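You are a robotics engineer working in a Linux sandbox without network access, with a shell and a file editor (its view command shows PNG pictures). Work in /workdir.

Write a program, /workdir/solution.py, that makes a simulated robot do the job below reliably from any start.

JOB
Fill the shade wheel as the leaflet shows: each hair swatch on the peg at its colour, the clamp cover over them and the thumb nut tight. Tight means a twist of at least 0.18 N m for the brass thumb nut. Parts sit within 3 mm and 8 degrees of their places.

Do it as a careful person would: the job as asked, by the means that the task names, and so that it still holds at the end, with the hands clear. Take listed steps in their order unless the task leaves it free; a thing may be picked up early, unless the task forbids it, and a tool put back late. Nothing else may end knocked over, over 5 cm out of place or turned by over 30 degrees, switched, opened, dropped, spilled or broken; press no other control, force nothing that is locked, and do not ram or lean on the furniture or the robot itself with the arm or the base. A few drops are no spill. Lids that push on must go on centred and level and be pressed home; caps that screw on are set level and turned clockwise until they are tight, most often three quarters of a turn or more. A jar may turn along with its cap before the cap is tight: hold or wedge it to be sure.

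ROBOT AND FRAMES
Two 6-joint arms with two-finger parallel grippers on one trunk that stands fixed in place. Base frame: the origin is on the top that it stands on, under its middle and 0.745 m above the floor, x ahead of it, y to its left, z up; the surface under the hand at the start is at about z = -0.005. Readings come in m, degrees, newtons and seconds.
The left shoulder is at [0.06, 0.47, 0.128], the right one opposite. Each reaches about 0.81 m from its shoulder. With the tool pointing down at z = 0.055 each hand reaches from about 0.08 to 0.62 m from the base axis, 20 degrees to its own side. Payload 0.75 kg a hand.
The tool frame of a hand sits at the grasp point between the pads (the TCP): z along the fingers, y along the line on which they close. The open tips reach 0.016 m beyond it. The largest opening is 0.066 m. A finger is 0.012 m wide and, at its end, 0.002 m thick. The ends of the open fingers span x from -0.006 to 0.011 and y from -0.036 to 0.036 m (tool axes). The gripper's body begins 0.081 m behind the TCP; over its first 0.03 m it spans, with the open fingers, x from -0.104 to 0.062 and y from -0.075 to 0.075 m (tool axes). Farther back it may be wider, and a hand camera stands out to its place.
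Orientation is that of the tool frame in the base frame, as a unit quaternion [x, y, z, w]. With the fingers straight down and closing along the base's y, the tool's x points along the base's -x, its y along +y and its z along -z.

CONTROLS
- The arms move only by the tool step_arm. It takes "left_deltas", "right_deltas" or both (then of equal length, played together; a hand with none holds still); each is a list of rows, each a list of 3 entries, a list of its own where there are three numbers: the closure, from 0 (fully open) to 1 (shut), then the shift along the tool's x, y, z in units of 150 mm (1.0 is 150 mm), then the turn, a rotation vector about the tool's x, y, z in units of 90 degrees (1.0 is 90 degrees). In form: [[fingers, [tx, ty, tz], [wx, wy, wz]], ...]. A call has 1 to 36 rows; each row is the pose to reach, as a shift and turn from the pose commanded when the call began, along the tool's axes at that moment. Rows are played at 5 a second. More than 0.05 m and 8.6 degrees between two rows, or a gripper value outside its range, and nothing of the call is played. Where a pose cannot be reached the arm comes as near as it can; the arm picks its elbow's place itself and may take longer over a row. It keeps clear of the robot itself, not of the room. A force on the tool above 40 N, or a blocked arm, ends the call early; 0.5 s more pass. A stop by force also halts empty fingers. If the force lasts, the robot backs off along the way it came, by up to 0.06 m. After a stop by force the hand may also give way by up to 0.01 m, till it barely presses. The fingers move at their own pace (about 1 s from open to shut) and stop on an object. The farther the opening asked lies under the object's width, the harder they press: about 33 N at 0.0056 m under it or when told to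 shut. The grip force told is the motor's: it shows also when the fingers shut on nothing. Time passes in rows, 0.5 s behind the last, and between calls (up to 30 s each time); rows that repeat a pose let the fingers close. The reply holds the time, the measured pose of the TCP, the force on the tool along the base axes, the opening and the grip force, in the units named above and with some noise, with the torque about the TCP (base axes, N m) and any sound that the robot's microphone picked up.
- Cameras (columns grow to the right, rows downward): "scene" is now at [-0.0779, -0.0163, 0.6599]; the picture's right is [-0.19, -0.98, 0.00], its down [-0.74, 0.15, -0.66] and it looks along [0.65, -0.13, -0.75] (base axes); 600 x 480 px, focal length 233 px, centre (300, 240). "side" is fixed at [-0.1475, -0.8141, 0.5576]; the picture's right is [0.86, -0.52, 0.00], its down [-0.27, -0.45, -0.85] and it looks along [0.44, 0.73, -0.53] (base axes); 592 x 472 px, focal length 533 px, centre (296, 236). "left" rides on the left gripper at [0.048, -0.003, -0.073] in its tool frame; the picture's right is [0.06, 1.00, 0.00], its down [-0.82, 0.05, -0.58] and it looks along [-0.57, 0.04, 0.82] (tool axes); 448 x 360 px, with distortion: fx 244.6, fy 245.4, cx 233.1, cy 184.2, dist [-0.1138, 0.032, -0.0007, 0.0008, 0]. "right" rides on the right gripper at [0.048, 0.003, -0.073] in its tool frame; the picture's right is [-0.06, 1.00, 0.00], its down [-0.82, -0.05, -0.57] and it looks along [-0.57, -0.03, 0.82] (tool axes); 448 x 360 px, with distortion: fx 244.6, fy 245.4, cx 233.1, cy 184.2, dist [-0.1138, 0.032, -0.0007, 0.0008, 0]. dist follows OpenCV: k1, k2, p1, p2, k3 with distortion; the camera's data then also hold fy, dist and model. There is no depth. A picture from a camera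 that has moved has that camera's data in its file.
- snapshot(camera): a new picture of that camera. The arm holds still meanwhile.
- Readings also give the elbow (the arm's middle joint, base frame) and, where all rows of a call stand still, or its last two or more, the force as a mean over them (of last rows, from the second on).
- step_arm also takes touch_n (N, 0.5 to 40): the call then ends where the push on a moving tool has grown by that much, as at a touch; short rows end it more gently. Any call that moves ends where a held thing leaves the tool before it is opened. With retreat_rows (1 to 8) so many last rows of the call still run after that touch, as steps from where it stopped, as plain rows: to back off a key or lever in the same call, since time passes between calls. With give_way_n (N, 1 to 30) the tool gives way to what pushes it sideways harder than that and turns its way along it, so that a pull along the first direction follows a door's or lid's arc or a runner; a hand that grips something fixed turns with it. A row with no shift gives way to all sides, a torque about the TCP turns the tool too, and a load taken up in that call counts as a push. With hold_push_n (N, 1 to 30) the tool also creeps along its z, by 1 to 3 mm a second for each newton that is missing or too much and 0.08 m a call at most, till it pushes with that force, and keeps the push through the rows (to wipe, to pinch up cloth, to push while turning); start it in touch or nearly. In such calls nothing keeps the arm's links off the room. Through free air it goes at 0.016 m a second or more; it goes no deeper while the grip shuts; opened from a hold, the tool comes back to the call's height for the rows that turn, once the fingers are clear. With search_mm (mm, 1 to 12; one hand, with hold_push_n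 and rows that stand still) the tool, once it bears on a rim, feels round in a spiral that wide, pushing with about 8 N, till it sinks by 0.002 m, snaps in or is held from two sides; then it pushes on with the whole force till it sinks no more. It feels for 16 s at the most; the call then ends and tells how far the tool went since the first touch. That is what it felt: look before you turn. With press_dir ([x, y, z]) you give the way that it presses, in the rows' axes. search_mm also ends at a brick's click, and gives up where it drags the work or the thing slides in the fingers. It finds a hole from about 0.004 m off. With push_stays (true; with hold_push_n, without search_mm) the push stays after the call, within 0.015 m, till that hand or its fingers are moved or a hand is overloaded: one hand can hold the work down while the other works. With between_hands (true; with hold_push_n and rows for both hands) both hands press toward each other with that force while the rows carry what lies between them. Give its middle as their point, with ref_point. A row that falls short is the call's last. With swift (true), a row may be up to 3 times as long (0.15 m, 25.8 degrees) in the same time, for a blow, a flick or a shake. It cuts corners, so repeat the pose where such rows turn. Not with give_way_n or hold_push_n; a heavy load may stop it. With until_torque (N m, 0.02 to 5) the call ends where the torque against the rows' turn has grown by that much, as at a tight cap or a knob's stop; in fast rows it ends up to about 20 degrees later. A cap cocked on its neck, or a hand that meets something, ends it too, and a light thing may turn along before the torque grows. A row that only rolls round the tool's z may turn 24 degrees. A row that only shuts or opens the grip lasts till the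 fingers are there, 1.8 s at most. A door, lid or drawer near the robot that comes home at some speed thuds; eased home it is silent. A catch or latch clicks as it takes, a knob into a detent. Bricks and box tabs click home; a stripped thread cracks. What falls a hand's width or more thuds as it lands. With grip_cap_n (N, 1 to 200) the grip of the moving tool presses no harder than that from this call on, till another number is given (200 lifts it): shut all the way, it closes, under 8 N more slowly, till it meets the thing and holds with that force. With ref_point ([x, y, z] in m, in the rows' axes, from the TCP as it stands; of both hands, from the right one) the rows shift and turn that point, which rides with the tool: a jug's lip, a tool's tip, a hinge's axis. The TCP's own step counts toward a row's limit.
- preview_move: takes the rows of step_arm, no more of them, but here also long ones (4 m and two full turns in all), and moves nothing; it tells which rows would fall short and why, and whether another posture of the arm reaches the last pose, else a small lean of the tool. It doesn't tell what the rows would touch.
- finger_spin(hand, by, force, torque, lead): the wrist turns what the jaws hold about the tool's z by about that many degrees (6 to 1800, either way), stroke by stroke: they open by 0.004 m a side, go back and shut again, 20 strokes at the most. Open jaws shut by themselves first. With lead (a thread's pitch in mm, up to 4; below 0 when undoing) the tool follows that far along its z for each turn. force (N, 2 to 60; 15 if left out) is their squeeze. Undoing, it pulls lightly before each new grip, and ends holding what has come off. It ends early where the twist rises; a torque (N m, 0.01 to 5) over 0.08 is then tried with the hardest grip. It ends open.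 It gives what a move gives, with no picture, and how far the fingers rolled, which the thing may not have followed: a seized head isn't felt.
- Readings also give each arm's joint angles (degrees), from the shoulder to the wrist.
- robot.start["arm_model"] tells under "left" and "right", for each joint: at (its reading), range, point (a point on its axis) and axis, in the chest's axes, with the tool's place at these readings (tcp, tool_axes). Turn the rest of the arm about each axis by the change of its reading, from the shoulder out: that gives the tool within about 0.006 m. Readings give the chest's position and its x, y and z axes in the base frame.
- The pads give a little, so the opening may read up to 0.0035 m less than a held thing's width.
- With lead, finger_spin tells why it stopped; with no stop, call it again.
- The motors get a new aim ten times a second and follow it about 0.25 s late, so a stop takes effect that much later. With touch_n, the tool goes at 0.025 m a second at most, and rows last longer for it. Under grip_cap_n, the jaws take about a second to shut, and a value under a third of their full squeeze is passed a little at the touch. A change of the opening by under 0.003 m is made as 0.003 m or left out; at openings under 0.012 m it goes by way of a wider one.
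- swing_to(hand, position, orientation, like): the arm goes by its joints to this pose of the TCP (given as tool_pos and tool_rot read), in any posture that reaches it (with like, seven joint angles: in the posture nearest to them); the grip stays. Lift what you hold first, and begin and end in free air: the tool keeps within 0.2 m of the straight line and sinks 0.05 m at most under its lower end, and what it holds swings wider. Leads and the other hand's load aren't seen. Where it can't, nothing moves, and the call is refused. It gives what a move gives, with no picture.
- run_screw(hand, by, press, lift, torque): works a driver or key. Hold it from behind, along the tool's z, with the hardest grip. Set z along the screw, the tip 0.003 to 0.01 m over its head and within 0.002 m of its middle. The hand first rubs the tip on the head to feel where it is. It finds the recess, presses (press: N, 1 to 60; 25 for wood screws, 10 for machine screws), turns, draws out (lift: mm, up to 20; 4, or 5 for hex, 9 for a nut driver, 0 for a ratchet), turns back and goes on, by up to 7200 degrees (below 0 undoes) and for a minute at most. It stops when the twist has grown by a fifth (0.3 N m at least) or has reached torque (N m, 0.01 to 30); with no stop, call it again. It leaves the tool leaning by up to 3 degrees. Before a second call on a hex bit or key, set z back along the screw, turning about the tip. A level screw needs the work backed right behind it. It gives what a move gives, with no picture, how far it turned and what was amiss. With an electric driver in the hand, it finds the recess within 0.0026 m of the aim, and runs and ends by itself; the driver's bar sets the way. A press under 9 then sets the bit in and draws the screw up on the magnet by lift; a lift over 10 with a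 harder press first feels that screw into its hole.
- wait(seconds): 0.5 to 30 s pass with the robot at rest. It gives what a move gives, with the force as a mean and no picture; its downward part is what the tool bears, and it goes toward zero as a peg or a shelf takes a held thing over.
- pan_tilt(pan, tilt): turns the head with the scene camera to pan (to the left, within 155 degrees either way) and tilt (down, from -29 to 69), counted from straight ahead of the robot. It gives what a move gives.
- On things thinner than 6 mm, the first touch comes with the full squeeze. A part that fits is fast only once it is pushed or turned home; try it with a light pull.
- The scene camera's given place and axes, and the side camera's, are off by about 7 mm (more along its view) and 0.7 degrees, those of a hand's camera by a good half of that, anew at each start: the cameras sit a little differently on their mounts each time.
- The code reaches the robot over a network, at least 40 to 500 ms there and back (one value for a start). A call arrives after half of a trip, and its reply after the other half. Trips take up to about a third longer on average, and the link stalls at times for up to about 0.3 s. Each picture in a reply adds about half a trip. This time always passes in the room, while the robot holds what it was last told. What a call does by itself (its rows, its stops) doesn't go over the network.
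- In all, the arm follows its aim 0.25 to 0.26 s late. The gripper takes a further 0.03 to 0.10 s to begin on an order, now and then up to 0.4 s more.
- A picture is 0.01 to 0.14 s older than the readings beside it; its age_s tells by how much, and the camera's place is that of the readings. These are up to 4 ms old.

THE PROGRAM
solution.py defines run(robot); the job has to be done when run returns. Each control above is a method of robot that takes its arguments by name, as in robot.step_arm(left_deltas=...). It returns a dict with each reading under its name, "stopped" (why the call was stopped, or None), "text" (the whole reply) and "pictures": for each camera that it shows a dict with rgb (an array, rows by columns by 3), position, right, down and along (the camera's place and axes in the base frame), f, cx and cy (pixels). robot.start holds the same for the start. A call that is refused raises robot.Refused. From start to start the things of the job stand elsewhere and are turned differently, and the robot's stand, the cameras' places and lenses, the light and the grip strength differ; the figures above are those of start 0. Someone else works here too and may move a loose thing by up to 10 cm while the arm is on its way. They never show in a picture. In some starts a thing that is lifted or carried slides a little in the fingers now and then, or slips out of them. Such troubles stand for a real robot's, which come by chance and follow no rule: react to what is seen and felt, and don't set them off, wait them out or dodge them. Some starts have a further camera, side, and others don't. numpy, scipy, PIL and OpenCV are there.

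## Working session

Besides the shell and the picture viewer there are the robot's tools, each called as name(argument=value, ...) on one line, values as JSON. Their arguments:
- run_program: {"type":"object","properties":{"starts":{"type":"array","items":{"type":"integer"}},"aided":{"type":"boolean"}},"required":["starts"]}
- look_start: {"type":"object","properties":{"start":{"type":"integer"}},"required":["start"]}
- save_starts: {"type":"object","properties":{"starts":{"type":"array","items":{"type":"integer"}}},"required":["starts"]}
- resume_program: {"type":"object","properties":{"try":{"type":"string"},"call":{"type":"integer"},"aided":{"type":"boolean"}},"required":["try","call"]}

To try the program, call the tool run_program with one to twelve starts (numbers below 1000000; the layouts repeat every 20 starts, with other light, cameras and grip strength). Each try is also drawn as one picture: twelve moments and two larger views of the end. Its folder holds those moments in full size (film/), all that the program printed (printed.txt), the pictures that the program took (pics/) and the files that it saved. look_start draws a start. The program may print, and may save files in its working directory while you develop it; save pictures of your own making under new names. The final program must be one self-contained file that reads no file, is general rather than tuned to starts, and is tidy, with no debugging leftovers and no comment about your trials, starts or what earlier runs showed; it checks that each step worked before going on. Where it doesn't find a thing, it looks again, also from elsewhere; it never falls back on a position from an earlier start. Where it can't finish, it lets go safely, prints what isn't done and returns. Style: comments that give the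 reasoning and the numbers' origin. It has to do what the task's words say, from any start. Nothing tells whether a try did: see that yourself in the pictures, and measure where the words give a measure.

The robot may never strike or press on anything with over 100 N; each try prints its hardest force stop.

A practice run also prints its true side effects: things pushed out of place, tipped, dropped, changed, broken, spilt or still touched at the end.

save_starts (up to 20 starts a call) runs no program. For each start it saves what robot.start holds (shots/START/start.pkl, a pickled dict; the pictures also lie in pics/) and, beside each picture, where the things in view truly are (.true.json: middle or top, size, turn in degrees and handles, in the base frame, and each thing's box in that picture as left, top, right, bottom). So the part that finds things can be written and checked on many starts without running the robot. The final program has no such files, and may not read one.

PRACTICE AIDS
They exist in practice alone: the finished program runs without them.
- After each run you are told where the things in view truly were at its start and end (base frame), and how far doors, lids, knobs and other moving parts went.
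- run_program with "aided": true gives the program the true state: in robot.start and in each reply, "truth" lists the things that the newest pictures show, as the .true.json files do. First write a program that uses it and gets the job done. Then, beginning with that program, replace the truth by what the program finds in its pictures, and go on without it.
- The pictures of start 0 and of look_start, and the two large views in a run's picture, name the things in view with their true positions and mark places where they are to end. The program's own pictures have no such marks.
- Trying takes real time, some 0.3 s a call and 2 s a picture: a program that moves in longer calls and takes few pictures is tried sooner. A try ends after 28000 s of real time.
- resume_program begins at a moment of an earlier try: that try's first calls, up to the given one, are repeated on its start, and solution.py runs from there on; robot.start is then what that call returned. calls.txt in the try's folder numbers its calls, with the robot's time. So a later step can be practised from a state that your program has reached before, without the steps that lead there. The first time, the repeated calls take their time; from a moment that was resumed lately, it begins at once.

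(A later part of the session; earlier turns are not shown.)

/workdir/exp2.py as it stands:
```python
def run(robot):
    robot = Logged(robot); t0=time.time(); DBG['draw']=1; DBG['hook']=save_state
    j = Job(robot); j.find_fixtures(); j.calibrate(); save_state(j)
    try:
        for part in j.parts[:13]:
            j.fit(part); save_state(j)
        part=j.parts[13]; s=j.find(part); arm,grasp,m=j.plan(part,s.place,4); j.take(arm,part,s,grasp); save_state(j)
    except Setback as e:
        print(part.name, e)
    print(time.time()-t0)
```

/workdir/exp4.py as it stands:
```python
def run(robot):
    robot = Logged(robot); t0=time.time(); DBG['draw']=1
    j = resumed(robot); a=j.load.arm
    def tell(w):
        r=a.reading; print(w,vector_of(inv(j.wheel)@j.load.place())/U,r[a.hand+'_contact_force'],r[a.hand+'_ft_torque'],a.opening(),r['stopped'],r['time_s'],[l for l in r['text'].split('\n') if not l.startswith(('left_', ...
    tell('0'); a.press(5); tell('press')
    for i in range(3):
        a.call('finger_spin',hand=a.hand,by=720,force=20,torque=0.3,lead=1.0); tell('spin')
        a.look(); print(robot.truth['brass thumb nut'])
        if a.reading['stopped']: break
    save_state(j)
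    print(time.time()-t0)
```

```bash
cd /workdir && wc -l src/* exp2.py exp4.py && cat src/a_geometry.py src/b_shapes.py
```

```text
   73 src/a_geometry.py
  145 src/b_shapes.py
  160 src/c_vision.py
   96 src/d_find.py
  182 src/e_arm.py
  213 src/f_cell.py
   85 src/g_parts.py
  366 src/h_job.py
   46 src/y_debug.py
   10 exp2.py
   12 exp4.py
 1388 total
"""Fill the shade wheel: twelve swatches on their pegs, the clamp cover, the thumb nut.

The arms are soft and their readings are centimetres off, while a hole forgives less than 2 mm.
So everything rests on the hand cameras:

1. Each arm calibrates its joint offsets and its camera mount on the wheel's printed stripes.
2. A part is located by fitting its outline to the edges in the pictures: where it lies, in the
   fingers and on the wheel.
3. It is lowered in small corrected steps, let go, and looked at again; if it isn't seated it is
   taken up anew. A part that one arm can't both take and place is handed over on the table.

Lengths are in mm and angles in radians; a pose is a 4 x 4 matrix.
"""
import itertools
from contextlib import suppress

import cv2
import numpy as np
from numpy.linalg import inv, norm
from scipy.optimize import least_squares, linear_sum_assignment
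from scipy.spatial.transform import Rotation
from scipy.special import ndtr

# ---------------------------------------------------------------------------------- geometry

DEG = np.pi / 180
X, Y, Z = np.eye(3)


def pose(vector):
    """The pose for a shift followed by a rotation vector (six numbers)."""
    matrix = np.eye(4)
    matrix[:3, :3] = cv2.Rodrigues(np.array(vector[3:], float))[0]
    matrix[:3, 3] = vector[:3]
    return matrix


def vector_of(matrix):
    return np.r_[matrix[:3, 3], Rotation.from_matrix(matrix[:3, :3]).as_rotvec()]


def shift(x=0.0, y=0.0, z=0.0):
    matrix = np.eye(4)
    matrix[:3, 3] = x, y, z
    return matrix


def turn(axis, angle):
    """The turn about axis "x", "y" or "z"; a stack of turns for an array of angles."""
    i, j = {"x": (1, 2), "y": (2, 0), "z": (0, 1)}[axis]
    matrix = np.zeros(np.shape(angle) + (4, 4)) + np.eye(4)
    matrix[..., i, i] = matrix[..., j, j] = np.cos(angle)
    matrix[..., j, i] = np.sin(angle)
    matrix[..., i, j] = -np.sin(angle)
    return matrix


def moved(matrix, points):
    return np.asarray(points, float) @ matrix[:3, :3].T + matrix[:3, 3]


def unit(vectors):
    return vectors / (norm(vectors, axis=-1, keepdims=True) + 1e-12)


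def heading(matrix):
    return np.arctan2(matrix[..., 1, 0], matrix[..., 0, 0])


def levelled(matrix):
    return shift(*matrix[:3, 3]) @ turn("z", heading(matrix))


# ------------------------------------------------------------------------------ the things' shapes
# Sizes were triangulated from close pictures of the hand cameras.

class Shape:
    """What a camera sees of a thing: short edge elements, and convex solids that hide others.

    An element has a point, a tangent (anticlockwise round the thing, seen from above) and:
    wall    how far above (+) or below (-) it the other edge of an upright face runs
    radius  how far a rounded side stands out from the point
    ink     the width of a dark line printed along it
    level   the top of the solid it belongs to; only higher solids can hide it
    play    how far from there it may truly lie
    """
    TRAITS = dict(wall=0.0, radius=0.0, ink=0.0, level=0.0, play=0.1)

    def __init__(self):
        self.elements = np.zeros((0, 6 + len(self.TRAITS)))
        self.solids = []

    def add(self, points, tangents, **traits):
        values = [np.broadcast_to(traits.get(name, usual), len(points))
                  for name, usual in self.TRAITS.items()]
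        tangents = np.broadcast_to(unit(tangents), np.shape(points))
        self.elements = np.vstack([self.elements, np.column_stack([points, tangents, *values])])

    def line(self, start, end, count, **traits):
        self.add(np.linspace(start, end, count), np.subtract(end, start), **traits)

    def ring(self, size, height, count, **traits):
        points = circle(size, height, count)
        self.add(points, np.cross(Z, points), **traits)

    def prism(self, corners, foot, top):
        self.solids.append(np.array([[x, y, z] for x, y, *_ in corners for z in (foot, top)]))

    def include(self, other, place, play=0.0):
        elements = other.elements.copy()
        elements[:, :3] = moved(place, elements[:, :3])
        elements[:, 3:6] = elements[:, 3:6] @ place[:3, :3].T
        elements[:, -2:] += place[2, 3], play
        self.elements = np.vstack([self.elements, elements])
        self.solids += [moved(place, solid) for solid in other.solids]


def circle(radius, height, count):
    angles = (np.arange(count) + 0.5) * 2 * np.pi / count
    return np.c_[radius * np.cos(angles), radius * np.sin(angles), np.full(count, height)]


P = dict(s0=48.3, s1=88.5, sw=5.4, rim=91.0, b0=46.0, b1=56.0, bh=4.7, bw=7.7, stud=2.5,
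         t0=-6.8, t1=33.0, tw=5.85, hole=2.3, hz=6.9, h0=5.3, h1=7.5, h2=9.15, h3=9.7, h4=9.3, h5=6.8,
         hr=3.8, he=88.0, hm=4.3, cr=43.1, ct=3, br=16, bt=15, ch=3.1, nr=15.5, nh=3.1)
DISC_HEIGHT = 43.0      # of the wheel's face above the table
STUD_HEIGHT = 35.0      # above the wheel's face, like the pegs'
PEG_HEIGHT = 7.0
PEG_CIRCLE = 36.0
SLOTS = turn("z", -30 * DEG * np.arange(12))    # clockwise from red, in the leaflet's order
# The colours of the stripes and of the hair, as the cameras show them in neutral light.
COLOURS = dict(red=(205, 50, 55), orange=(240, 130, 50), yellow=(240, 205, 60),
               green=(75, 165, 80), teal=(50, 175, 180), blue=(70, 100, 205),
               purple=(135, 70, 175), pink=(240, 140, 185), white=(245, 242, 232),
               grey=(160, 160, 163), brown=(105, 62, 45), black=(45, 45, 45))
WOOD = (230, 195, 150)


def wheel_shape():
    """The empty wheel: origin in the middle of its face, x along the red stripe."""
    sector, block, wheel = Shape(), Shape(), Shape()
    for side in (1, -1):
        sector.line((60, P['sw'] * side, 0), (85, P['sw'] * side, 0), 4, ink=0.5)
        sector.line((48, P['bw'] * side, P['bh']), (53, P['bw'] * side, P['bh']), 2, level=4.7, play=0.3)
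        wheel.add(np.outer([8, 12, 16, 24, 28, 32], Z), side * Z, radius=P['stud'], level=STUD_HEIGHT, play=0.2)
    for radius in (P['s0'], P['s1']):
        sector.line((radius, -2.7, 0), (radius, 2.7, 0), 3, ink=0.5)
    block.line((P['b0'], 2, P['bh']), (P['b0'], -2, P['bh']), 2, wall=-4.7, level=4.7, play=0.2)
    block.line((P['b1'], -4, P['bh']), (P['b1'], 4, P['bh']), 3, wall=-4.7, level=4.7, play=0.2)
    block.prism([(46, -5), (46, 5), (56, -7.5), (56, 7.5)], 0, 4.7)
    sector.include(block, turn("z", 15 * DEG))
    for slot in SLOTS:
        wheel.include(sector, slot)
    wheel.ring(P['rim'], -1, 60, wall=-5, radius=1, play=0.5)
    wheel.prism(circle(3, 0, 6), 0, STUD_HEIGHT)
    return wheel


def swatch_shape():
    """A swatch: origin at the foot of its hole, x along the hair."""
    swatch = Shape()
    t0, t1, tw = P['t0'], P['t1'], P['tw']
    for height, wall in ((8, -8), (0, 8)):
        swatch.line((-3, -tw, height), (30, -tw, height), 9, wall=wall, level=8)
        swatch.line((30, tw, height), (-3, tw, height), 9, wall=wall, level=8)
        swatch.line((t0, 3, height), (t0, -3, height), 4, wall=wall, level=8)
    swatch.line((t1, -3, 8), (t1, 3, 8), 4, level=8, play=0.3)
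    swatch.ring(P['hole'], P['hz'], 12, level=8)
    # The hair's outline at half height, drawn in by the 2 mm to which its side is rounded.
    side = np.c_[[36, 47, 58, 69, 78, 85], np.array([P['h%d' % i] for i in range(6)]) - P['hr'], np.full(6, P['hm'])]
    for chain in (side * (1, -1, 1), side[::-1]):
        for a, b in zip(chain, chain[1:]):
            swatch.line(0.75 * a + 0.25 * b, 0.25 * a + 0.75 * b, 2, radius=P['hr'], level=8, play=0.7)
    swatch.line((P['he'] - P['hr'], -2, P['hm']), (P['he'] - P['hr'], 2, P['hm']), 3, radius=P['hr'], level=8, play=0.7)
    swatch.prism([(-7, -6), (-7, 6), (33, -6), (33, 6)], 0, 8)
    swatch.prism([(33, -4.5), (33, 4.5), (69, -10), (69, 10), (87, -5), (87, 5)], 1, 7)
    return swatch


def cover_shape():
    """The clamp cover, a disc with a boss: origin at the foot of its hole."""
    cover = Shape()
    cover.ring(P['cr'] - 1.5, P['ct'] / 2, 48, radius=1.5, level=4, play=0.2)
    cover.ring(P['br'], P['bt'], 24, wall=-12, level=16, play=0.2)
    cover.ring(P['ch'], P['bt'], 12, level=16)
    cover.prism(circle(43, 0, 24), 0, 4)
    cover.prism(circle(15, 0, 12), 4, 16)
    return cover


def nut_shape():
    """The thumb nut: origin at the foot of its hole."""
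    nut = Shape()
    nut.ring(14.9, 16, 32, level=16, play=0.6)      # its knurls stand out by 1 mm
    nut.ring(3.15, 16, 16, level=16)
    nut.prism(circle(16, 0, 12), 0, 16)
    return nut


# A finger's outline as its camera sees it, in the tool frame with the gripper shut: from the
# knuckle to the tip, along the tip's edge, and back up the inner side.
FINGER = np.array([(30.4, 20.0, -47.9), (17.1, 20.5, -25.9), (8.9, 1.2, 16.1), (8.9, -0.25, 16.1),
                   (-0.9, -0.3, 15.9), (-27.4, 7.2, -56.2)])


def finger_outlines(opening):
    return [(FINGER + opening / 2 * Y) * (1, side, 1) for side in (1, -1)]


def fingers_shape(opening):
    fingers = Shape()
    for corners in finger_outlines(opening):
        for first, begin, end, count in ((1, 0.3, 0.93, 8), (3, 0.25, 0.8, 4), (4, 0.08, 0.7, 10)):
            side = corners[first + 1] - corners[first]
            fingers.line(corners[first] + begin * side, corners[first] + end * side, count)
    return fingers
```

```bash
cd /workdir && cat src/e_arm.py src/g_parts.py
```

```text
# ---------------------------------------------------------------------------------- the arms

class Setback(Exception):
    """A step didn't work; the part is looked for and tried again."""


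class WheelLost(Setback):
    """A picture that should show the wheel doesn't."""


DOWN = turn("y", np.pi)         # the tool pointing down
TIP = np.array([4.0, 0, 16])    # the middle between the fingertips' edges, in the tool frame
FULL_OPENING = 66.0
# How far the task's description says the camera mounts may be off, and the joints.
MOUNT_SPREAD = np.array([3, 3, 3, 0.4 * DEG, 0.4 * DEG, 0.4 * DEG])
JOINT_SPREAD = 2 * DEG


class Arm:
    """One arm. It takes and gives true poses, and turns them into the robot's own reckoning."""
    CRANK, UPPER, FORE, HAND = 59.55, 300.0, 300.0, 199.75      # links, from the arm_model
    REAL_JOINTS = [0, 1, 3, 4, 5, 6]                            # the third reading is a dummy

    def __init__(self, robot, hand):
        self.robot, self.hand, self.reading = robot, hand, robot.start
        model = robot.start["arm_model"][hand]
        self.shoulder = 1000 * np.add(model["point"][1], robot.start["chest position"])
        sense = np.sign(model["axis"][0][2])        # the left arm counts its rolls mirrored
        self.signs = np.array([sense, 1, 1, sense, 1, sense])
        self.limits = np.array(model["range"])[self.REAL_JOINTS] * DEG
        self.told_mounts = [inv(self.told()) @ Picture(robot.start["pictures"][hand]).camera]
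        self.mount = self.told_mounts[0]    # the camera's true pose in the tool frame
        self.offsets = np.zeros(6)          # true joint angles minus read ones
        self.aim = self.told()              # the pose last commanded
        self.sag = np.zeros(6)              # commanded minus read joint angles, without friction
        self.closure = 0.0
        self.tint = np.ones(3)              # how its camera shows grey

    # Kinematics; both directions also take stacks.

    def forward(self, joints):
        waist, shoulder, elbow, forearm, wrist, roll = np.moveaxis(joints, -1, 0)
        return (shift(*self.shoulder) @ turn("z", waist) @ turn("y", shoulder)
                @ shift(self.CRANK, 0, self.UPPER) @ turn("y", elbow) @ shift(z=self.FORE)
                @ turn("z", forearm) @ turn("y", wrist) @ turn("z", roll) @ shift(z=self.HAND))

    def wrist(self, tool):
        """The wrist's centre, from the shoulder."""
        return tool[..., :3, 3] - self.HAND * tool[..., :3, 2] - self.shoulder

    def inverse(self, tool):
        """Joint angles with the elbow up; out of reach, the arm comes out straight."""
        x, y, z = np.moveaxis(self.wrist(tool), -1, 0)
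        upper, crank = np.hypot(self.CRANK, self.UPPER), np.arctan2(self.CRANK, self.UPPER)
        bend = np.arccos(np.clip((x * x + y * y + z * z - upper ** 2 - self.FORE ** 2)
                                 / (2 * upper * self.FORE), -1, 1))
        lean = (np.arctan2(np.hypot(x, y), z)
                - np.arctan2(self.FORE * np.sin(bend), upper + self.FORE * np.cos(bend)))
        waist = np.arctan2(y, x)
        rest = turn("y", -lean - bend) @ turn("z", -waist) @ tool
        return np.stack([waist, lean - crank, bend + crank,
                         np.arctan2(rest[..., 1, 2], rest[..., 0, 2]),
                         np.arccos(np.clip(rest[..., 2, 2], -1, 1)),
                         np.arctan2(rest[..., 2, 1], -rest[..., 2, 0])], -1)

    def told(self):
        matrix = shift(*1000 * np.array(self.reading[self.hand + "_tool_pos"]))
        matrix[:3, :3] = Rotation.from_quat(self.reading[self.hand + "_tool_rot"]).as_matrix()
        return matrix

    def joints(self):
        return self.inverse(self.told())

    def tool(self):
        return self.forward(self.joints() + self.offsets)

    def opening(self):
        return 1000 * self.reading[self.hand + "_opening"]

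    def strain(self, tools):
        """0 for easy poses, growing toward a straight arm or a joint's end; inf if out of reach."""
        joints = self.inverse(tools) - self.offsets
        room = np.minimum(joints - self.limits[:, 0], self.limits[:, 1] - joints).min(-1) / DEG
        room = np.minimum(room, joints[..., 4] / DEG - 20)      # a straight wrist is singular
        reach = norm(self.wrist(tools), axis=-1)                # 606 with the arm straight
        cost = (np.maximum(reach - 550, 0) / 35) ** 2 + (np.maximum(12 - room, 0) / 8) ** 2
        return np.where((room < 3) | (reach > 598) | (reach < 170), np.inf, cost)

    def raised(self, tool, height):
        """The pose lifted to at least that height, and drawn in as far as the reach demands."""
        tool = shift(z=max(height - tool[2, 3], 0)) @ tool
        wrist = self.wrist(tool)
        excess = norm(wrist[:2]) - np.sqrt(595 ** 2 - wrist[2] ** 2)
        return shift(*-max(excess, 0) * unit(wrist[:2])) @ tool

    # Commands. A joint follows its command only once that is `slack` beyond its sag, so every
    # command is put that far ahead, on the side to which the joint has to go.

    def slack(self):
        """Half of each joint's dead band, measured by reversing it; the shoulder's grows with its load."""
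        return np.array([0.15, 0.25 + 0.0018 * norm(self.wrist(self.told())[:2]), 0.48, 0.17, 0.22, 0.2]) * DEG

    def call(self, control, **arguments):
        try:
            self.reading = getattr(self.robot, control)(**arguments)
        except self.robot.Refused as refusal:
            raise Setback(f"the {self.hand} arm refused: {refusal}") from None
        self.aim = None

    def order(self, aim, control, **arguments):
        """Make a call that should end at the commanded pose `aim`, and learn the sag from it."""
        before = self.joints()
        self.call(control, **arguments)
        if self.reading["stopped"]:
            raise Setback(f"the {self.hand} arm was stopped: {self.reading['stopped']}")
        self.aim = aim
        went, lag, slack = self.joints() - before, self.inverse(aim) - self.joints(), self.slack()
        sag = np.where(abs(went) > 0.12 * DEG, lag - slack * np.sign(went),
                       np.clip(self.sag, lag - slack, lag + slack))
        # Each landing scatters by about 0.5 mm, so small moves are averaged.
        self.sag += (sag - self.sag) * (1.0 if abs(went).max() > 5 * DEG else 0.45)

    def play(self, aims):
        """Go through these commanded poses, one per row."""
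        self.settle()
        steps = [vector_of(inv(self.aim) @ aim) for aim in aims]
        rows = [[self.closure, (step[:3] / 150).tolist(), (step[3:] / (90 * DEG)).tolist()]
                for step in steps]
        self.order(aims[-1], "step_arm", **{self.hand + "_deltas": rows})

    def swing(self, joints):
        """Command joint angles; the arm goes there along a straight line in joint space."""
        aim, like = self.forward(joints), np.zeros(7)
        like[self.REAL_JOINTS] = joints * self.signs / DEG
        self.order(aim, "swing_to", hand=self.hand, position=(aim[:3, 3] / 1000).tolist(),
                   orientation=Rotation.from_matrix(aim[:3, :3]).as_quat().tolist(), like=like.tolist())

    def settle(self):
        """After a call that left the commanded pose unknown, command the arm to stay where it is."""
        if self.aim is None:
            self.swing(self.joints() + self.sag)

    def slide(self, goal, pace=15.0):
        """Move the tool straight to a pose, by `pace` a row."""
        start = self.tool()
        step = vector_of(inv(start) @ goal)
        count = int(max(norm(step[:3]) / pace, norm(step[3:]) / (4 * DEG))) + 1
        path = self.inverse(np.array([start @ pose(part) for part in np.linspace(0, step, count + 1)]))
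        sides = np.clip(np.diff(path, axis=0) / (0.1 * DEG), -1, 1)
        self.play(self.forward(path[1:] - self.offsets + self.sag + self.slack() * sides))

    def grip(self, opening):
        """Set the fingers; a row that only does this lasts until they are there."""
        self.closure = 1 - opening / FULL_OPENING
        self.settle()
        self.play([self.aim])

    def press(self, force, **options):
        """Push straight down with that force, without turning."""
        rows = [[self.closure, [0, 0, 0], [0, 0, 0]]] * 6
        self.call("step_arm", **{self.hand + "_deltas": rows}, hold_push_n=force,
                  press_dir=(-self.tool()[2, :3]).tolist(), **options)

    def told_mount(self):
        """The mount that the robot assumes; a median, as the readings are rounded."""
        return pose(np.median([vector_of(mount) for mount in self.told_mounts], 0))

    def look(self):
        picture = Picture(self.robot.snapshot(camera=self.hand)["pictures"][self.hand])
        if len(self.told_mounts) < 40:
            self.told_mounts.append(inv(self.told()) @ picture.camera)
        picture.joints = self.inverse(picture.camera @ inv(self.told_mount()))
        picture.camera = self.forward(picture.joints + self.offsets) @ self.mount
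        picture.tint = self.tint
        for corners in finger_outlines(self.opening()):
            corners = np.vstack([corners[0] * (1, 4, 1), corners, corners[-1] * (2, 1, 1.4),
                                 corners[-1] * (1, 12, 1)])
            outline = np.linspace(corners[:-1], corners[1:], 6, axis=1).reshape(-1, 3)
            picture.hide(picture.project(moved(inv(self.mount), outline)))
        return picture


# --------------------------------------------------------------------------------- the parts

def grasp_at(x, z, lean, backward=False):
    """The tool's pose on a part, the fingertips' lowest corner at height z.

    The camera is on the side of -x, unless `backward`. Leaning about the line on which the fingers
    close moves the wrist by up to 10 cm, which is what brings far slots within reach.
    """
    return (shift(x, 0, z + 5 * abs(np.sin(lean * DEG))) @ turn("z", np.pi * backward)
            @ turn("y", lean * DEG) @ DOWN @ shift(*-TIP))


class Part:
    """A part to be fitted. The kinds below give, in the part's frame:

    middle   the middle of its top outline        width    its size between the fingers
    grasps   the ways to hold it                  dislike  a cost for each of them
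    turns    the turns that leave it the same     entry    how far above its seat it meets the pin
    """
    turns = turn("z", np.arange(0, 360, 15) * DEG)
    search_yaws = np.zeros(1)

    def __init__(self, name, seat):
        self.name, self.seat = name, seat   # the seat is in the wheel's frame
        self.seated = False

    @staticmethod
    def colours_at(picture, place, points):
        """The picture's colours at points of the part, darkest first; black if none shows."""
        pixels = picture.pixels(moved(place, points))
        colours = sample(picture.rgb, pixels)[picture.shows(pixels)] / picture.tint
        return colours[np.argsort(colours.sum(1))] if len(colours) > 3 else np.ones((4, 3))


class Swatch(Part):
    shape, middle, width, entry = swatch_shape(), np.array([40.0, 0, 6]), 12.0, PEG_HEIGHT
    turns = np.eye(4)[None]
    search_yaws = np.arange(0, 360, 4) * DEG
    # Held by the tab's outer end, the fingers stay 3 mm clear of the wheel's guide blocks. The
    # camera sees the hole best from its own side and nearly upright.
    WAYS = list(itertools.product(range(-20, 31, 5), (False, True)))
    grasps = np.array([grasp_at(28.5, 1.3, *way) for way in WAYS])
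    dislike = np.array([((lean - 5) / 18) ** 2 + 5 * backward for lean, backward in WAYS])

    def __init__(self, index, colour):
        super().__init__(colour + " swatch", SLOTS[index] @ shift(PEG_CIRCLE))
        self.index, self.colour = index, np.array(COLOURS[colour])

    def mismatch(self, picture, place):
        """The squared misfit of the hair's colour, at the best mix of shade and gloss.

        Its darker flanks are used, as its back glares. The white tab gauges the light.
        """
        hair = self.colours_at(picture, place, [(x, y * min(x, 65) / 34, 7)
                                                for x in range(42, 82, 4) for y in range(-4, 5)])
        tab = np.median(self.colours_at(picture, place, [(x, 0, 8) for x in range(6, 31, 2)]))
        hair = hair[len(hair) // 7:len(hair) * 4 // 9].mean(0) * 255 / max(tab, 1)
        shade, gloss = np.mgrid[-4:3:0.2, -1:4:0.2].reshape(2, -1, 1)     # in usual spreads
        model = 0.87 * np.exp(0.22 * shade) * (self.colour + 20 * (1 + gloss))
        misses = np.hstack([(model - hair) / (0.035 * hair.max() + 1), shade, gloss])
        return np.sum(misses ** 2, 1).min() if tab > 120 else np.inf


class Cover(Part):
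    shape, middle, width, entry = cover_shape(), np.array([0, 0, 3.0]), 32.0, STUD_HEIGHT - 8
    LEANS = np.arange(0, 31, 5)
    grasps = np.array([grasp_at(0, 6, lean) for lean in LEANS])
    dislike = ((LEANS - 15) / 15) ** 2

    def mismatch(self, picture, place):
        colour = np.median(self.colours_at(picture, place, circle(32, 3, 24)), 0)
        return 0 if colour.max() < 215 and np.ptp(colour) < 40 else np.inf      # it is grey


class Nut(Part):
    shape, middle, width, entry = nut_shape(), np.array([0, 0, 12.0]), 32.0, STUD_HEIGHT - 24
    grasps = np.array([grasp_at(-TIP[0], 5, 0)])    # upright and on the axis that the wrist rolls on
    dislike = np.zeros(1)

    def mismatch(self, picture, place):
        """Brass shows on the top or, when that glares, on the knurled side."""
        points = np.vstack([circle(10, 16, 12), circle(15, 8, 24)])
        red, _, blue = self.colours_at(picture, place, points).T
        return 0 if np.mean(red > 1.9 * blue + 10) > 0.15 else np.inf
```

```bash
cd /workdir && cat src/h_job.py
```

```text
# ----------------------------------------------------------------------------------- the job

MISMATCH_LIMIT = 30.0   # a swatch scores up to about 15 for its own colour


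def spread(along, up, tilt, yaw):
    """How far a pose may be off, in mm and degrees."""
    return np.array([along, along, up, tilt * DEG, tilt * DEG, yaw * DEG])


def tilt_of(matrix):
    return np.arccos(np.clip(matrix[2, 2], -1, 1))


class Sighting:
    """Something that lies about, how ill it matches each part, and how well it was seen."""

    def __init__(self, place, mismatches, quality=np.inf):
        self.place, self.mismatches, self.quality = place, mismatches, quality


class Load:
    """A part in the fingers: its pose in the tool frame, and where it was taken from."""

    def __init__(self, arm, part, held, origin):
        self.arm, self.part, self.held, self.origin = arm, part, held, origin

    def gripped(self):
        return abs(self.arm.opening() - self.part.width + 1.5) < 3      # the pads give 1.5 mm

    def place(self):
        return self.arm.tool() @ self.held

    def look(self):
        """Take a picture and measure in it how the part sits in the fingers."""
        picture, arm = self.arm.look(), self.arm
        # The fingers fix it sideways; in their plane it may have slid, usually not at all.
        still, slid = (Fit(self.part.shape, [picture], self.held,
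                           (slide, 0.7, slide, DEG, 2 * slide * DEG, DEG), arm.mount) for slide in (0.8, 4))
        fit = slid if slid.count > still.count + 2 else still
        note("held", vector_of(inv(self.held) @ fit.pose) / U, fit.support, still.count, slid.count, arm.opening())
        show("held", picture, fit)
        if fit.support < 0.5 or not self.gripped():
            raise Setback("it isn't in the fingers as it should be")
        self.held = fit.pose
        return picture


class Job(Cell):
    def __init__(self, robot):
        super().__init__(robot)
        self.parts = [Swatch(*entry) for entry in enumerate(COLOURS)]
        self.parts += [Cover("clamp cover", shift(z=8)), Nut("thumb nut", shift(z=24))]
        self.sightings = []
        self.lost_at = None     # where the part in work was last known to be
        self.sweep = 0          # counts the views of the sweep over the table
        self.load = None

    def loose_parts(self):
        return [part for part in self.parts if not part.seated]

    # Looking.

    def see_wheel(self, picture, part=None, place=None):
        """The wheel's pose as this picture shows it behind a part, with this posture's own error."""
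        shape, hidden = wheel_shape(), picture.hidden.copy()
        for other in self.parts:
            if other.seated and other is not part:
                shape.include(other.shape, other.seat, play=0.3)    # each has play on its pin
        for solid in part.shape.solids if part else []:
            picture.hide(picture.hull(moved(inv(picture.camera) @ place, solid)))
        close = spread(1.5, 1, 0.2, 0.7)
        fits = [Fit(shape, [picture], self.wheel, close)]
        if fits[0].support < 0.7:       # it may have been pushed, or moved by someone
            filled = sum(other.seated for other in self.parts[:12])
            for guess in (self.wheel, spot_wheel(picture, self.wheel[2, 3], filled)[0]):
                guess = Fit(shape, [picture], guess, spread(4, 1, 0.2, 3)).pose
                fits.append(Fit(shape, [picture], levelled(guess), close))
        fit = max(fits, key=lambda fit: fit.count)
        note("wheel", vector_of(inv(self.wheel) @ fit.pose) / U, [round(f.support, 2) for f in fits], fit.count)
        show("wheel", picture, fit)
        picture.hidden = hidden
        if fit.support < 0.6 or fit.count < 40:
            raise WheelLost("the wheel isn't where it was")
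        self.wheel = shift(*fit.pose[:2, 3], self.wheel[2, 3]) @ turn("z", heading(fit.pose))
        return fit.pose

    def find_wheel(self, arm):
        for distance in (280, 330, 240):
            with suppress(WheelLost):
                return self.see_wheel(self.look_at(arm, self.wheel[:3, 3], distance))
        raise Setback("the wheel wasn't found again")

    def spot_parts(self, picture, anywhere):
        """Note the loose parts that the picture shows. They lie flat, 0 to 13 mm above the table,
        unless one has fallen: that may lie `anywhere`, aslant or on the wheel."""
        picture.hide(picture.hull(moved(inv(picture.camera) @ self.leaflet, [
            (0, y, z) for y in np.linspace(-220, 220, 9) for z in (10, 150, 300)])))
        disc = picture.hull(moved(inv(picture.camera) @ self.wheel, circle(95, 0, 24)))
        for kind, on_wheel in itertools.product((Swatch, Cover, Nut), {False, anywhere}):
            if all(part.seated for part in self.parts if isinstance(part, kind)):
                continue
            height = self.table + (DISC_HEIGHT + 5 if on_wheel else 8)
            for guess in spot_outlines(picture, kind.shape, kind.middle, height, kind.search_yaws):
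                middle = picture.pixels(moved(guess, kind.middle))
                if (cv2.pointPolygonTest(disc, middle, False) > 0) != on_wheel:
                    continue
                flat = fit = Fit(kind.shape, [picture], guess, spread(2, 5, 0.5, 2))
                if anywhere and 0.45 < flat.support <= 0.7:
                    fit = Fit(kind.shape, [picture], guess, spread(3, 6, 6, 3))
                if fit.support > 0.7 and fit.count >= 22:
                    self.record(picture, kind, fit.pose, flat.count * flat.support)

    def record(self, picture, kind, place, edges):
        def same(other):
            """Do they lie on one line of sight? Depth is what a picture tells least well."""
            own, others = (moved(at, kind.middle) - picture.camera[:3, 3] for at in (place, other))
            return norm(np.cross(unit(own), others)) < 10

        mismatches = np.array([part.mismatch(picture, place) if isinstance(part, kind) else np.inf
                               for part in self.parts])
        quality = edges / norm(place[:3, 3] - picture.camera[:3, 3])
        likely = [part for part, miss in zip(self.parts, mismatches) if miss < mismatches.min() + 3]
        if (mismatches.min() < MISMATCH_LIMIT
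                and not any(part.seated and same(self.wheel @ part.seat) for part in likely)
                and not any(same(old.place) and old.quality > quality for old in self.sightings)):
            note("sighting", kind.__name__, vector_of(place) / U, [(self.parts[i].name[:6], round(float(mismatches[i]), 1)) for i in np.argsort(mismatches)[:2]], quality)
            self.sightings = [old for old in self.sightings if not same(old.place)]
            self.sightings.append(Sighting(place, mismatches, quality))

    def identify(self, part, sure=True):
        """The part's sighting, if any. All are matched to the loose parts at once, because grey,
        white and black differ only by lightness; to be `sure`, such rivals must have been seen too."""
        loose = [index for index, other in enumerate(self.parts) if not other.seated]
        costs = np.reshape([sighting.mismatches[loose] for sighting in self.sightings], (-1, len(loose)))
        rows = {column: row for row, column in zip(*linear_sum_assignment(np.minimum(costs, MISMATCH_LIMIT)))
                if costs[row, column] < MISMATCH_LIMIT}
        own = loose.index(self.parts.index(part))
        if own not in rows:
            return None
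        rivals = np.flatnonzero(costs[rows[own]] < costs[rows[own], own] + 6)
        return self.sightings[rows[own]] if not sure or set(rivals) <= set(rows) else None

    def find(self, part):
        """Look where the part was lost, then sweep the table round the wheel, until it is seen."""
        sweep = [(x, side * y) for x, y in ((20, 310), (100, 380), (-90, 400), (-140, 110), (130, 110))
                 for side in (-1, 1)]
        clues = [] if self.lost_at is None else [self.lost_at[:2] + (x, 0) for x in (0, 90, -90)]
        for view in range(len(clues) + len(sweep)):
            if self.identify(part):
                break
            if view < len(clues):
                point = np.r_[clues[view], self.table]
            else:
                point = np.r_[self.wheel[:2, 3] + sweep[self.sweep % len(sweep)], self.table]
                self.sweep += 1
            arm = min(self.arms, key=lambda arm: norm(point - arm.shoulder))
            with suppress(Setback):
                picture = self.look_at(arm, point, 310, square=True)
                self.spot_parts(picture, anywhere=bool(clues) or view > 3)
        sighting = self.identify(part, sure=False)
        if not sighting:
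            raise Setback("it wasn't found")
        return sighting

    # Planning.

    def grasp_costs(self, arm, part, places, grasps):
        """The cost of grasps at places, for each of the part's like turns (last axis)."""
        tools = places[..., None, :, :] @ part.turns @ grasps[..., None, :, :]
        above = shift(z=part.entry + 12) @ tools
        return np.maximum(self.cost(arm, tools, 8), self.cost(arm, above))

    def plan(self, part, place, detour):
        """The arm and grasp for taking the part, and a place on the table if it has to be taken
        anew from there. `detour` is how much easier that must be to be worth it."""
        taking, putting = (np.array([self.grasp_costs(arm, part, at, part.grasps).min(1) for arm in self.arms])
                           + part.dislike / 2 for at in (place, self.wheel @ part.seat))
        note("plan", part.name, (taking + putting).min(), taking.min(), putting.min())
        if not np.isfinite(taking.min() + putting.min()):
            raise Setback("it or its seat is out of reach")

        def best(costs):
            which, grasp = np.unravel_index(costs.argmin(), costs.shape)
            note("  grasp", self.arms[which].hand, part.WAYS[grasp] if isinstance(part, Swatch) else grasp)
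            return self.arms[which], part.grasps[grasp]
        if (taking + putting).min() <= taking.min() + putting.min() + detour:
            return *best(taking + putting), None
        return *best(taking), self.meeting_place(part, [best(taking), best(putting)])

    def meeting_place(self, part, holds):
        """A pose on the bare table that suits both of the given arms and grasps."""
        for arm in self.arms:
            self.park(arm)
        points = spot_bare_table(self.overview(), self.table, 65)   # half a swatch and 18 mm
        points = points[norm(points[:, :2] - self.wheel[:2, 3], axis=1) > 180]
        places = np.reshape([shift(*point) @ turn("z", yaw) @ shift(-part.middle[0]) for point in points
                             for yaw in part.search_yaws[::6]], (-1, 4, 4))
        # Near the trunk and in the middle, the arms are as they were when calibrated.
        costs = norm(places[:, :2, 3] - (200, 0), axis=1) / 200
        for arm, grasp in holds:
            costs += self.grasp_costs(arm, part, places, grasp).min(1)
        if not np.isfinite(costs).any():
            raise Setback("there is no room to hand it over")
        note("meeting", vector_of(places[costs.argmin()]) / U, costs.min(), len(points))
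        return places[costs.argmin()]

    def best_turn(self, arm, part, place, grasp):
        way = norm(arm.inverse(place @ part.turns @ grasp) - arm.inverse(arm.tool()), axis=1)
        return part.turns[np.argmin(self.grasp_costs(arm, part, place, grasp) + 0.2 * way)]

    # Handling.

    def hover(self, arm, goal, height):
        """Come down to that height over a pose, from far enough above to learn the sag on the way."""
        self.travel(arm, arm.raised(shift(z=height + 30) @ goal, self.table + TRAVEL_HEIGHT))
        arm.slide(arm.raised(goal, goal[2, 3] + height))

    @staticmethod
    def approach(arm, point, target, tolerance, tries):
        """Bring a point of the tool over a target and down to it; gives what is still missing.

        The tool isn't turned, as small turns are followed in jerks.
        """
        miss = target - moved(arm.tool(), point)
        for _ in range(tries):
            arm.slide(shift(*miss) @ arm.tool(), pace=6)
            miss = target - moved(arm.tool(), point)
            note("   at", target[2], miss, np.array(arm.reading[arm.hand + "_contact_force"]), arm.sag / DEG)
            if norm(miss[:2]) < tolerance and miss[2] > -1.2:
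                break
        return miss

    @staticmethod
    def relocate(arm, part, place, along, up):
        picture = arm.look()
        flat = Fit(part.shape, [picture], levelled(place), spread(along, up, 0.3, 2))
        aslant = Fit(part.shape, [picture], place, spread(along, up, 6, 2))
        fit = aslant if aslant.count > flat.count + 4 else flat
        note("relocate", vector_of(inv(place) @ fit.pose) / U, fit.support, flat.count, aslant.count, part.mismatch(picture, fit.pose))
        show("part", picture, fit)
        if fit.support < 0.6 or isinstance(part, Swatch) and part.mismatch(picture, fit.pose) > MISMATCH_LIMIT:
            raise Setback("it isn't where it was")
        return fit.pose

    def take(self, arm, part, sighting, grasp):
        self.sightings.remove(sighting)
        self.lost_at = moved(sighting.place, part.middle)
        place = sighting.place @ self.best_turn(arm, part, sighting.place, grasp)
        arm.closure = 1 - (part.width + 22) / FULL_OPENING
        self.hover(arm, place @ grasp, 50)
        place = self.relocate(arm, part, place, 3, 6)
        arm.slide(shift(z=16) @ place @ grasp)
        place = self.relocate(arm, part, place, 1.5, 2)
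        miss = self.approach(arm, TIP, moved(place @ grasp, TIP), 1.3, 3)
        if miss[2] < -3:
            raise Setback("the fingers didn't get down beside it")
        held = inv(arm.tool()) @ place
        held[1, 3] = 0      # the fingers centre it
        arm.grip(0)
        load = Load(arm, part, held, place)
        load.look()
        self.load = load
        self.rise(arm)

    def release(self):
        load, self.load = self.load, None
        self.lost_at = moved(load.place(), load.part.middle)
        load.arm.grip(load.part.width + 14)
        load.arm.slide(load.arm.raised(load.arm.tool(), load.arm.tool()[2, 3] + 45))

    def lay(self, place):
        """Set the held part down on something flat."""
        load, arm, part = self.load, self.load.arm, self.load.part
        place = place @ self.best_turn(arm, part, place, inv(load.held))
        self.hover(arm, place @ inv(load.held), 14)
        with suppress(Setback):
            load.look()
        self.approach(arm, moved(load.held, part.middle), moved(place, part.middle) - 0.5 * Z, 4, 1)
        self.release()
        self.sightings.append(Sighting(place, np.where(np.equal(self.parts, part), 0, np.inf)))

    def observe(self, seat):
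        """Measure the held part and the wheel in one picture; gives the seat's pose."""
        picture = self.load.look()
        return self.see_wheel(picture, self.load.part, self.load.place()) @ seat

    def thread(self):
        """Bring the held part over its pin and onto it; gives the seat's pose."""
        load, arm, part = self.load, self.load.arm, self.load.part
        goal = None
        for _ in range(7):
            try:
                if goal is None:
                    seat = part.seat @ self.best_turn(arm, part, self.wheel @ part.seat, inv(load.held))
                    self.hover(arm, self.wheel @ seat @ inv(load.held), STUD_HEIGHT + 10 - seat[2, 3])
                goal = self.observe(seat)
                if norm((goal - load.place())[:2, 3]) > 15:     # the wheel has been moved
                    goal = None
                    continue
                arm.slide(shift(z=part.entry + 8) @ goal @ inv(load.held))
                goal = self.observe(seat)
                miss = self.approach(arm, load.held[:3, 3], goal[:3, 3] + (part.entry + 2.5) * Z, 0.6, 5)
                if norm(miss[:2]) < 1.2:
                    miss = self.approach(arm, load.held[:3, 3], goal[:3, 3] + (part.entry - 3.5) * Z, 1.0, 2)
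                    if not isinstance(part, Swatch):
                        DBG['hook'](self)
                    goal = self.observe(seat)
                    off = (inv(goal) @ load.place())[:3, 3]
                    note("THREAD", vector_of(inv(goal) @ load.place()) / U)
                    if norm(off[:2]) < 1.7 and off[2] < part.entry - 1.5:
                        return goal
                arm.slide(shift(z=10) @ arm.tool())
            except WheelLost:
                self.find_wheel(arm)
                goal = None
        raise Setback("it doesn't go onto its pin")

    def put(self):
        load, arm, part = self.load, self.load.arm, self.load.part
        goal = self.thread()
        self.approach(arm, load.held[:3, 3], goal[:3, 3] + 0.5 * Z, 1.0, 1)
        self.release()
        picture = arm.look()
        goal = self.see_wheel(picture, part, goal) @ part.seat
        fit = Fit(part.shape, [picture], goal, spread(1.5, 3, 2, 2))
        off = inv(goal) @ fit.pose
        show("seated", picture, fit)
        note("SEATED", part.name, vector_of(off) / U, fit.support, fit.count)
        hole, middle = moved(off, [(0, 0, 0), part.middle * X])
        if (fit.support < 0.6 or norm(hole[:2]) > 2 or hole[2] > 5 or middle[2] > 2.5
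                or norm(vector_of(off)[3:]) > 6.5 * DEG):
            raise Setback("it didn't come to lie in its place")
        part.seated, self.lost_at = True, None

    def recover(self):
        """Free the hands after a setback; a part that is still held goes back where it came from."""
        if self.load:
            self.lost_at = self.load.arm.tool()[:3, 3]
            with suppress(Setback):
                self.load.arm.grip(0)
                if self.load.gripped():
                    self.lay(self.load.origin)
            self.load = None
        for arm in self.arms:
            with suppress(Setback):
                if arm.closure == 1:
                    arm.grip(min(arm.opening() + 16, FULL_OPENING))
                self.rise(arm)

    def fit(self, part):
        for attempt in range(8):
            try:
                sighting = self.find(part)
                arm, grasp, meeting = self.plan(part, sighting.place, 4 if attempt < 2 else 1)
                self.take(arm, part, sighting, grasp)
                if meeting is None:
                    return self.put()
                self.lay(meeting)
            except Setback as setback:
                print(f"{part.name}: {setback}")
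                note("SETBACK", part.name, setback)
                self.recover()
        raise Setback(f"the {part.name} couldn't be fitted")
```

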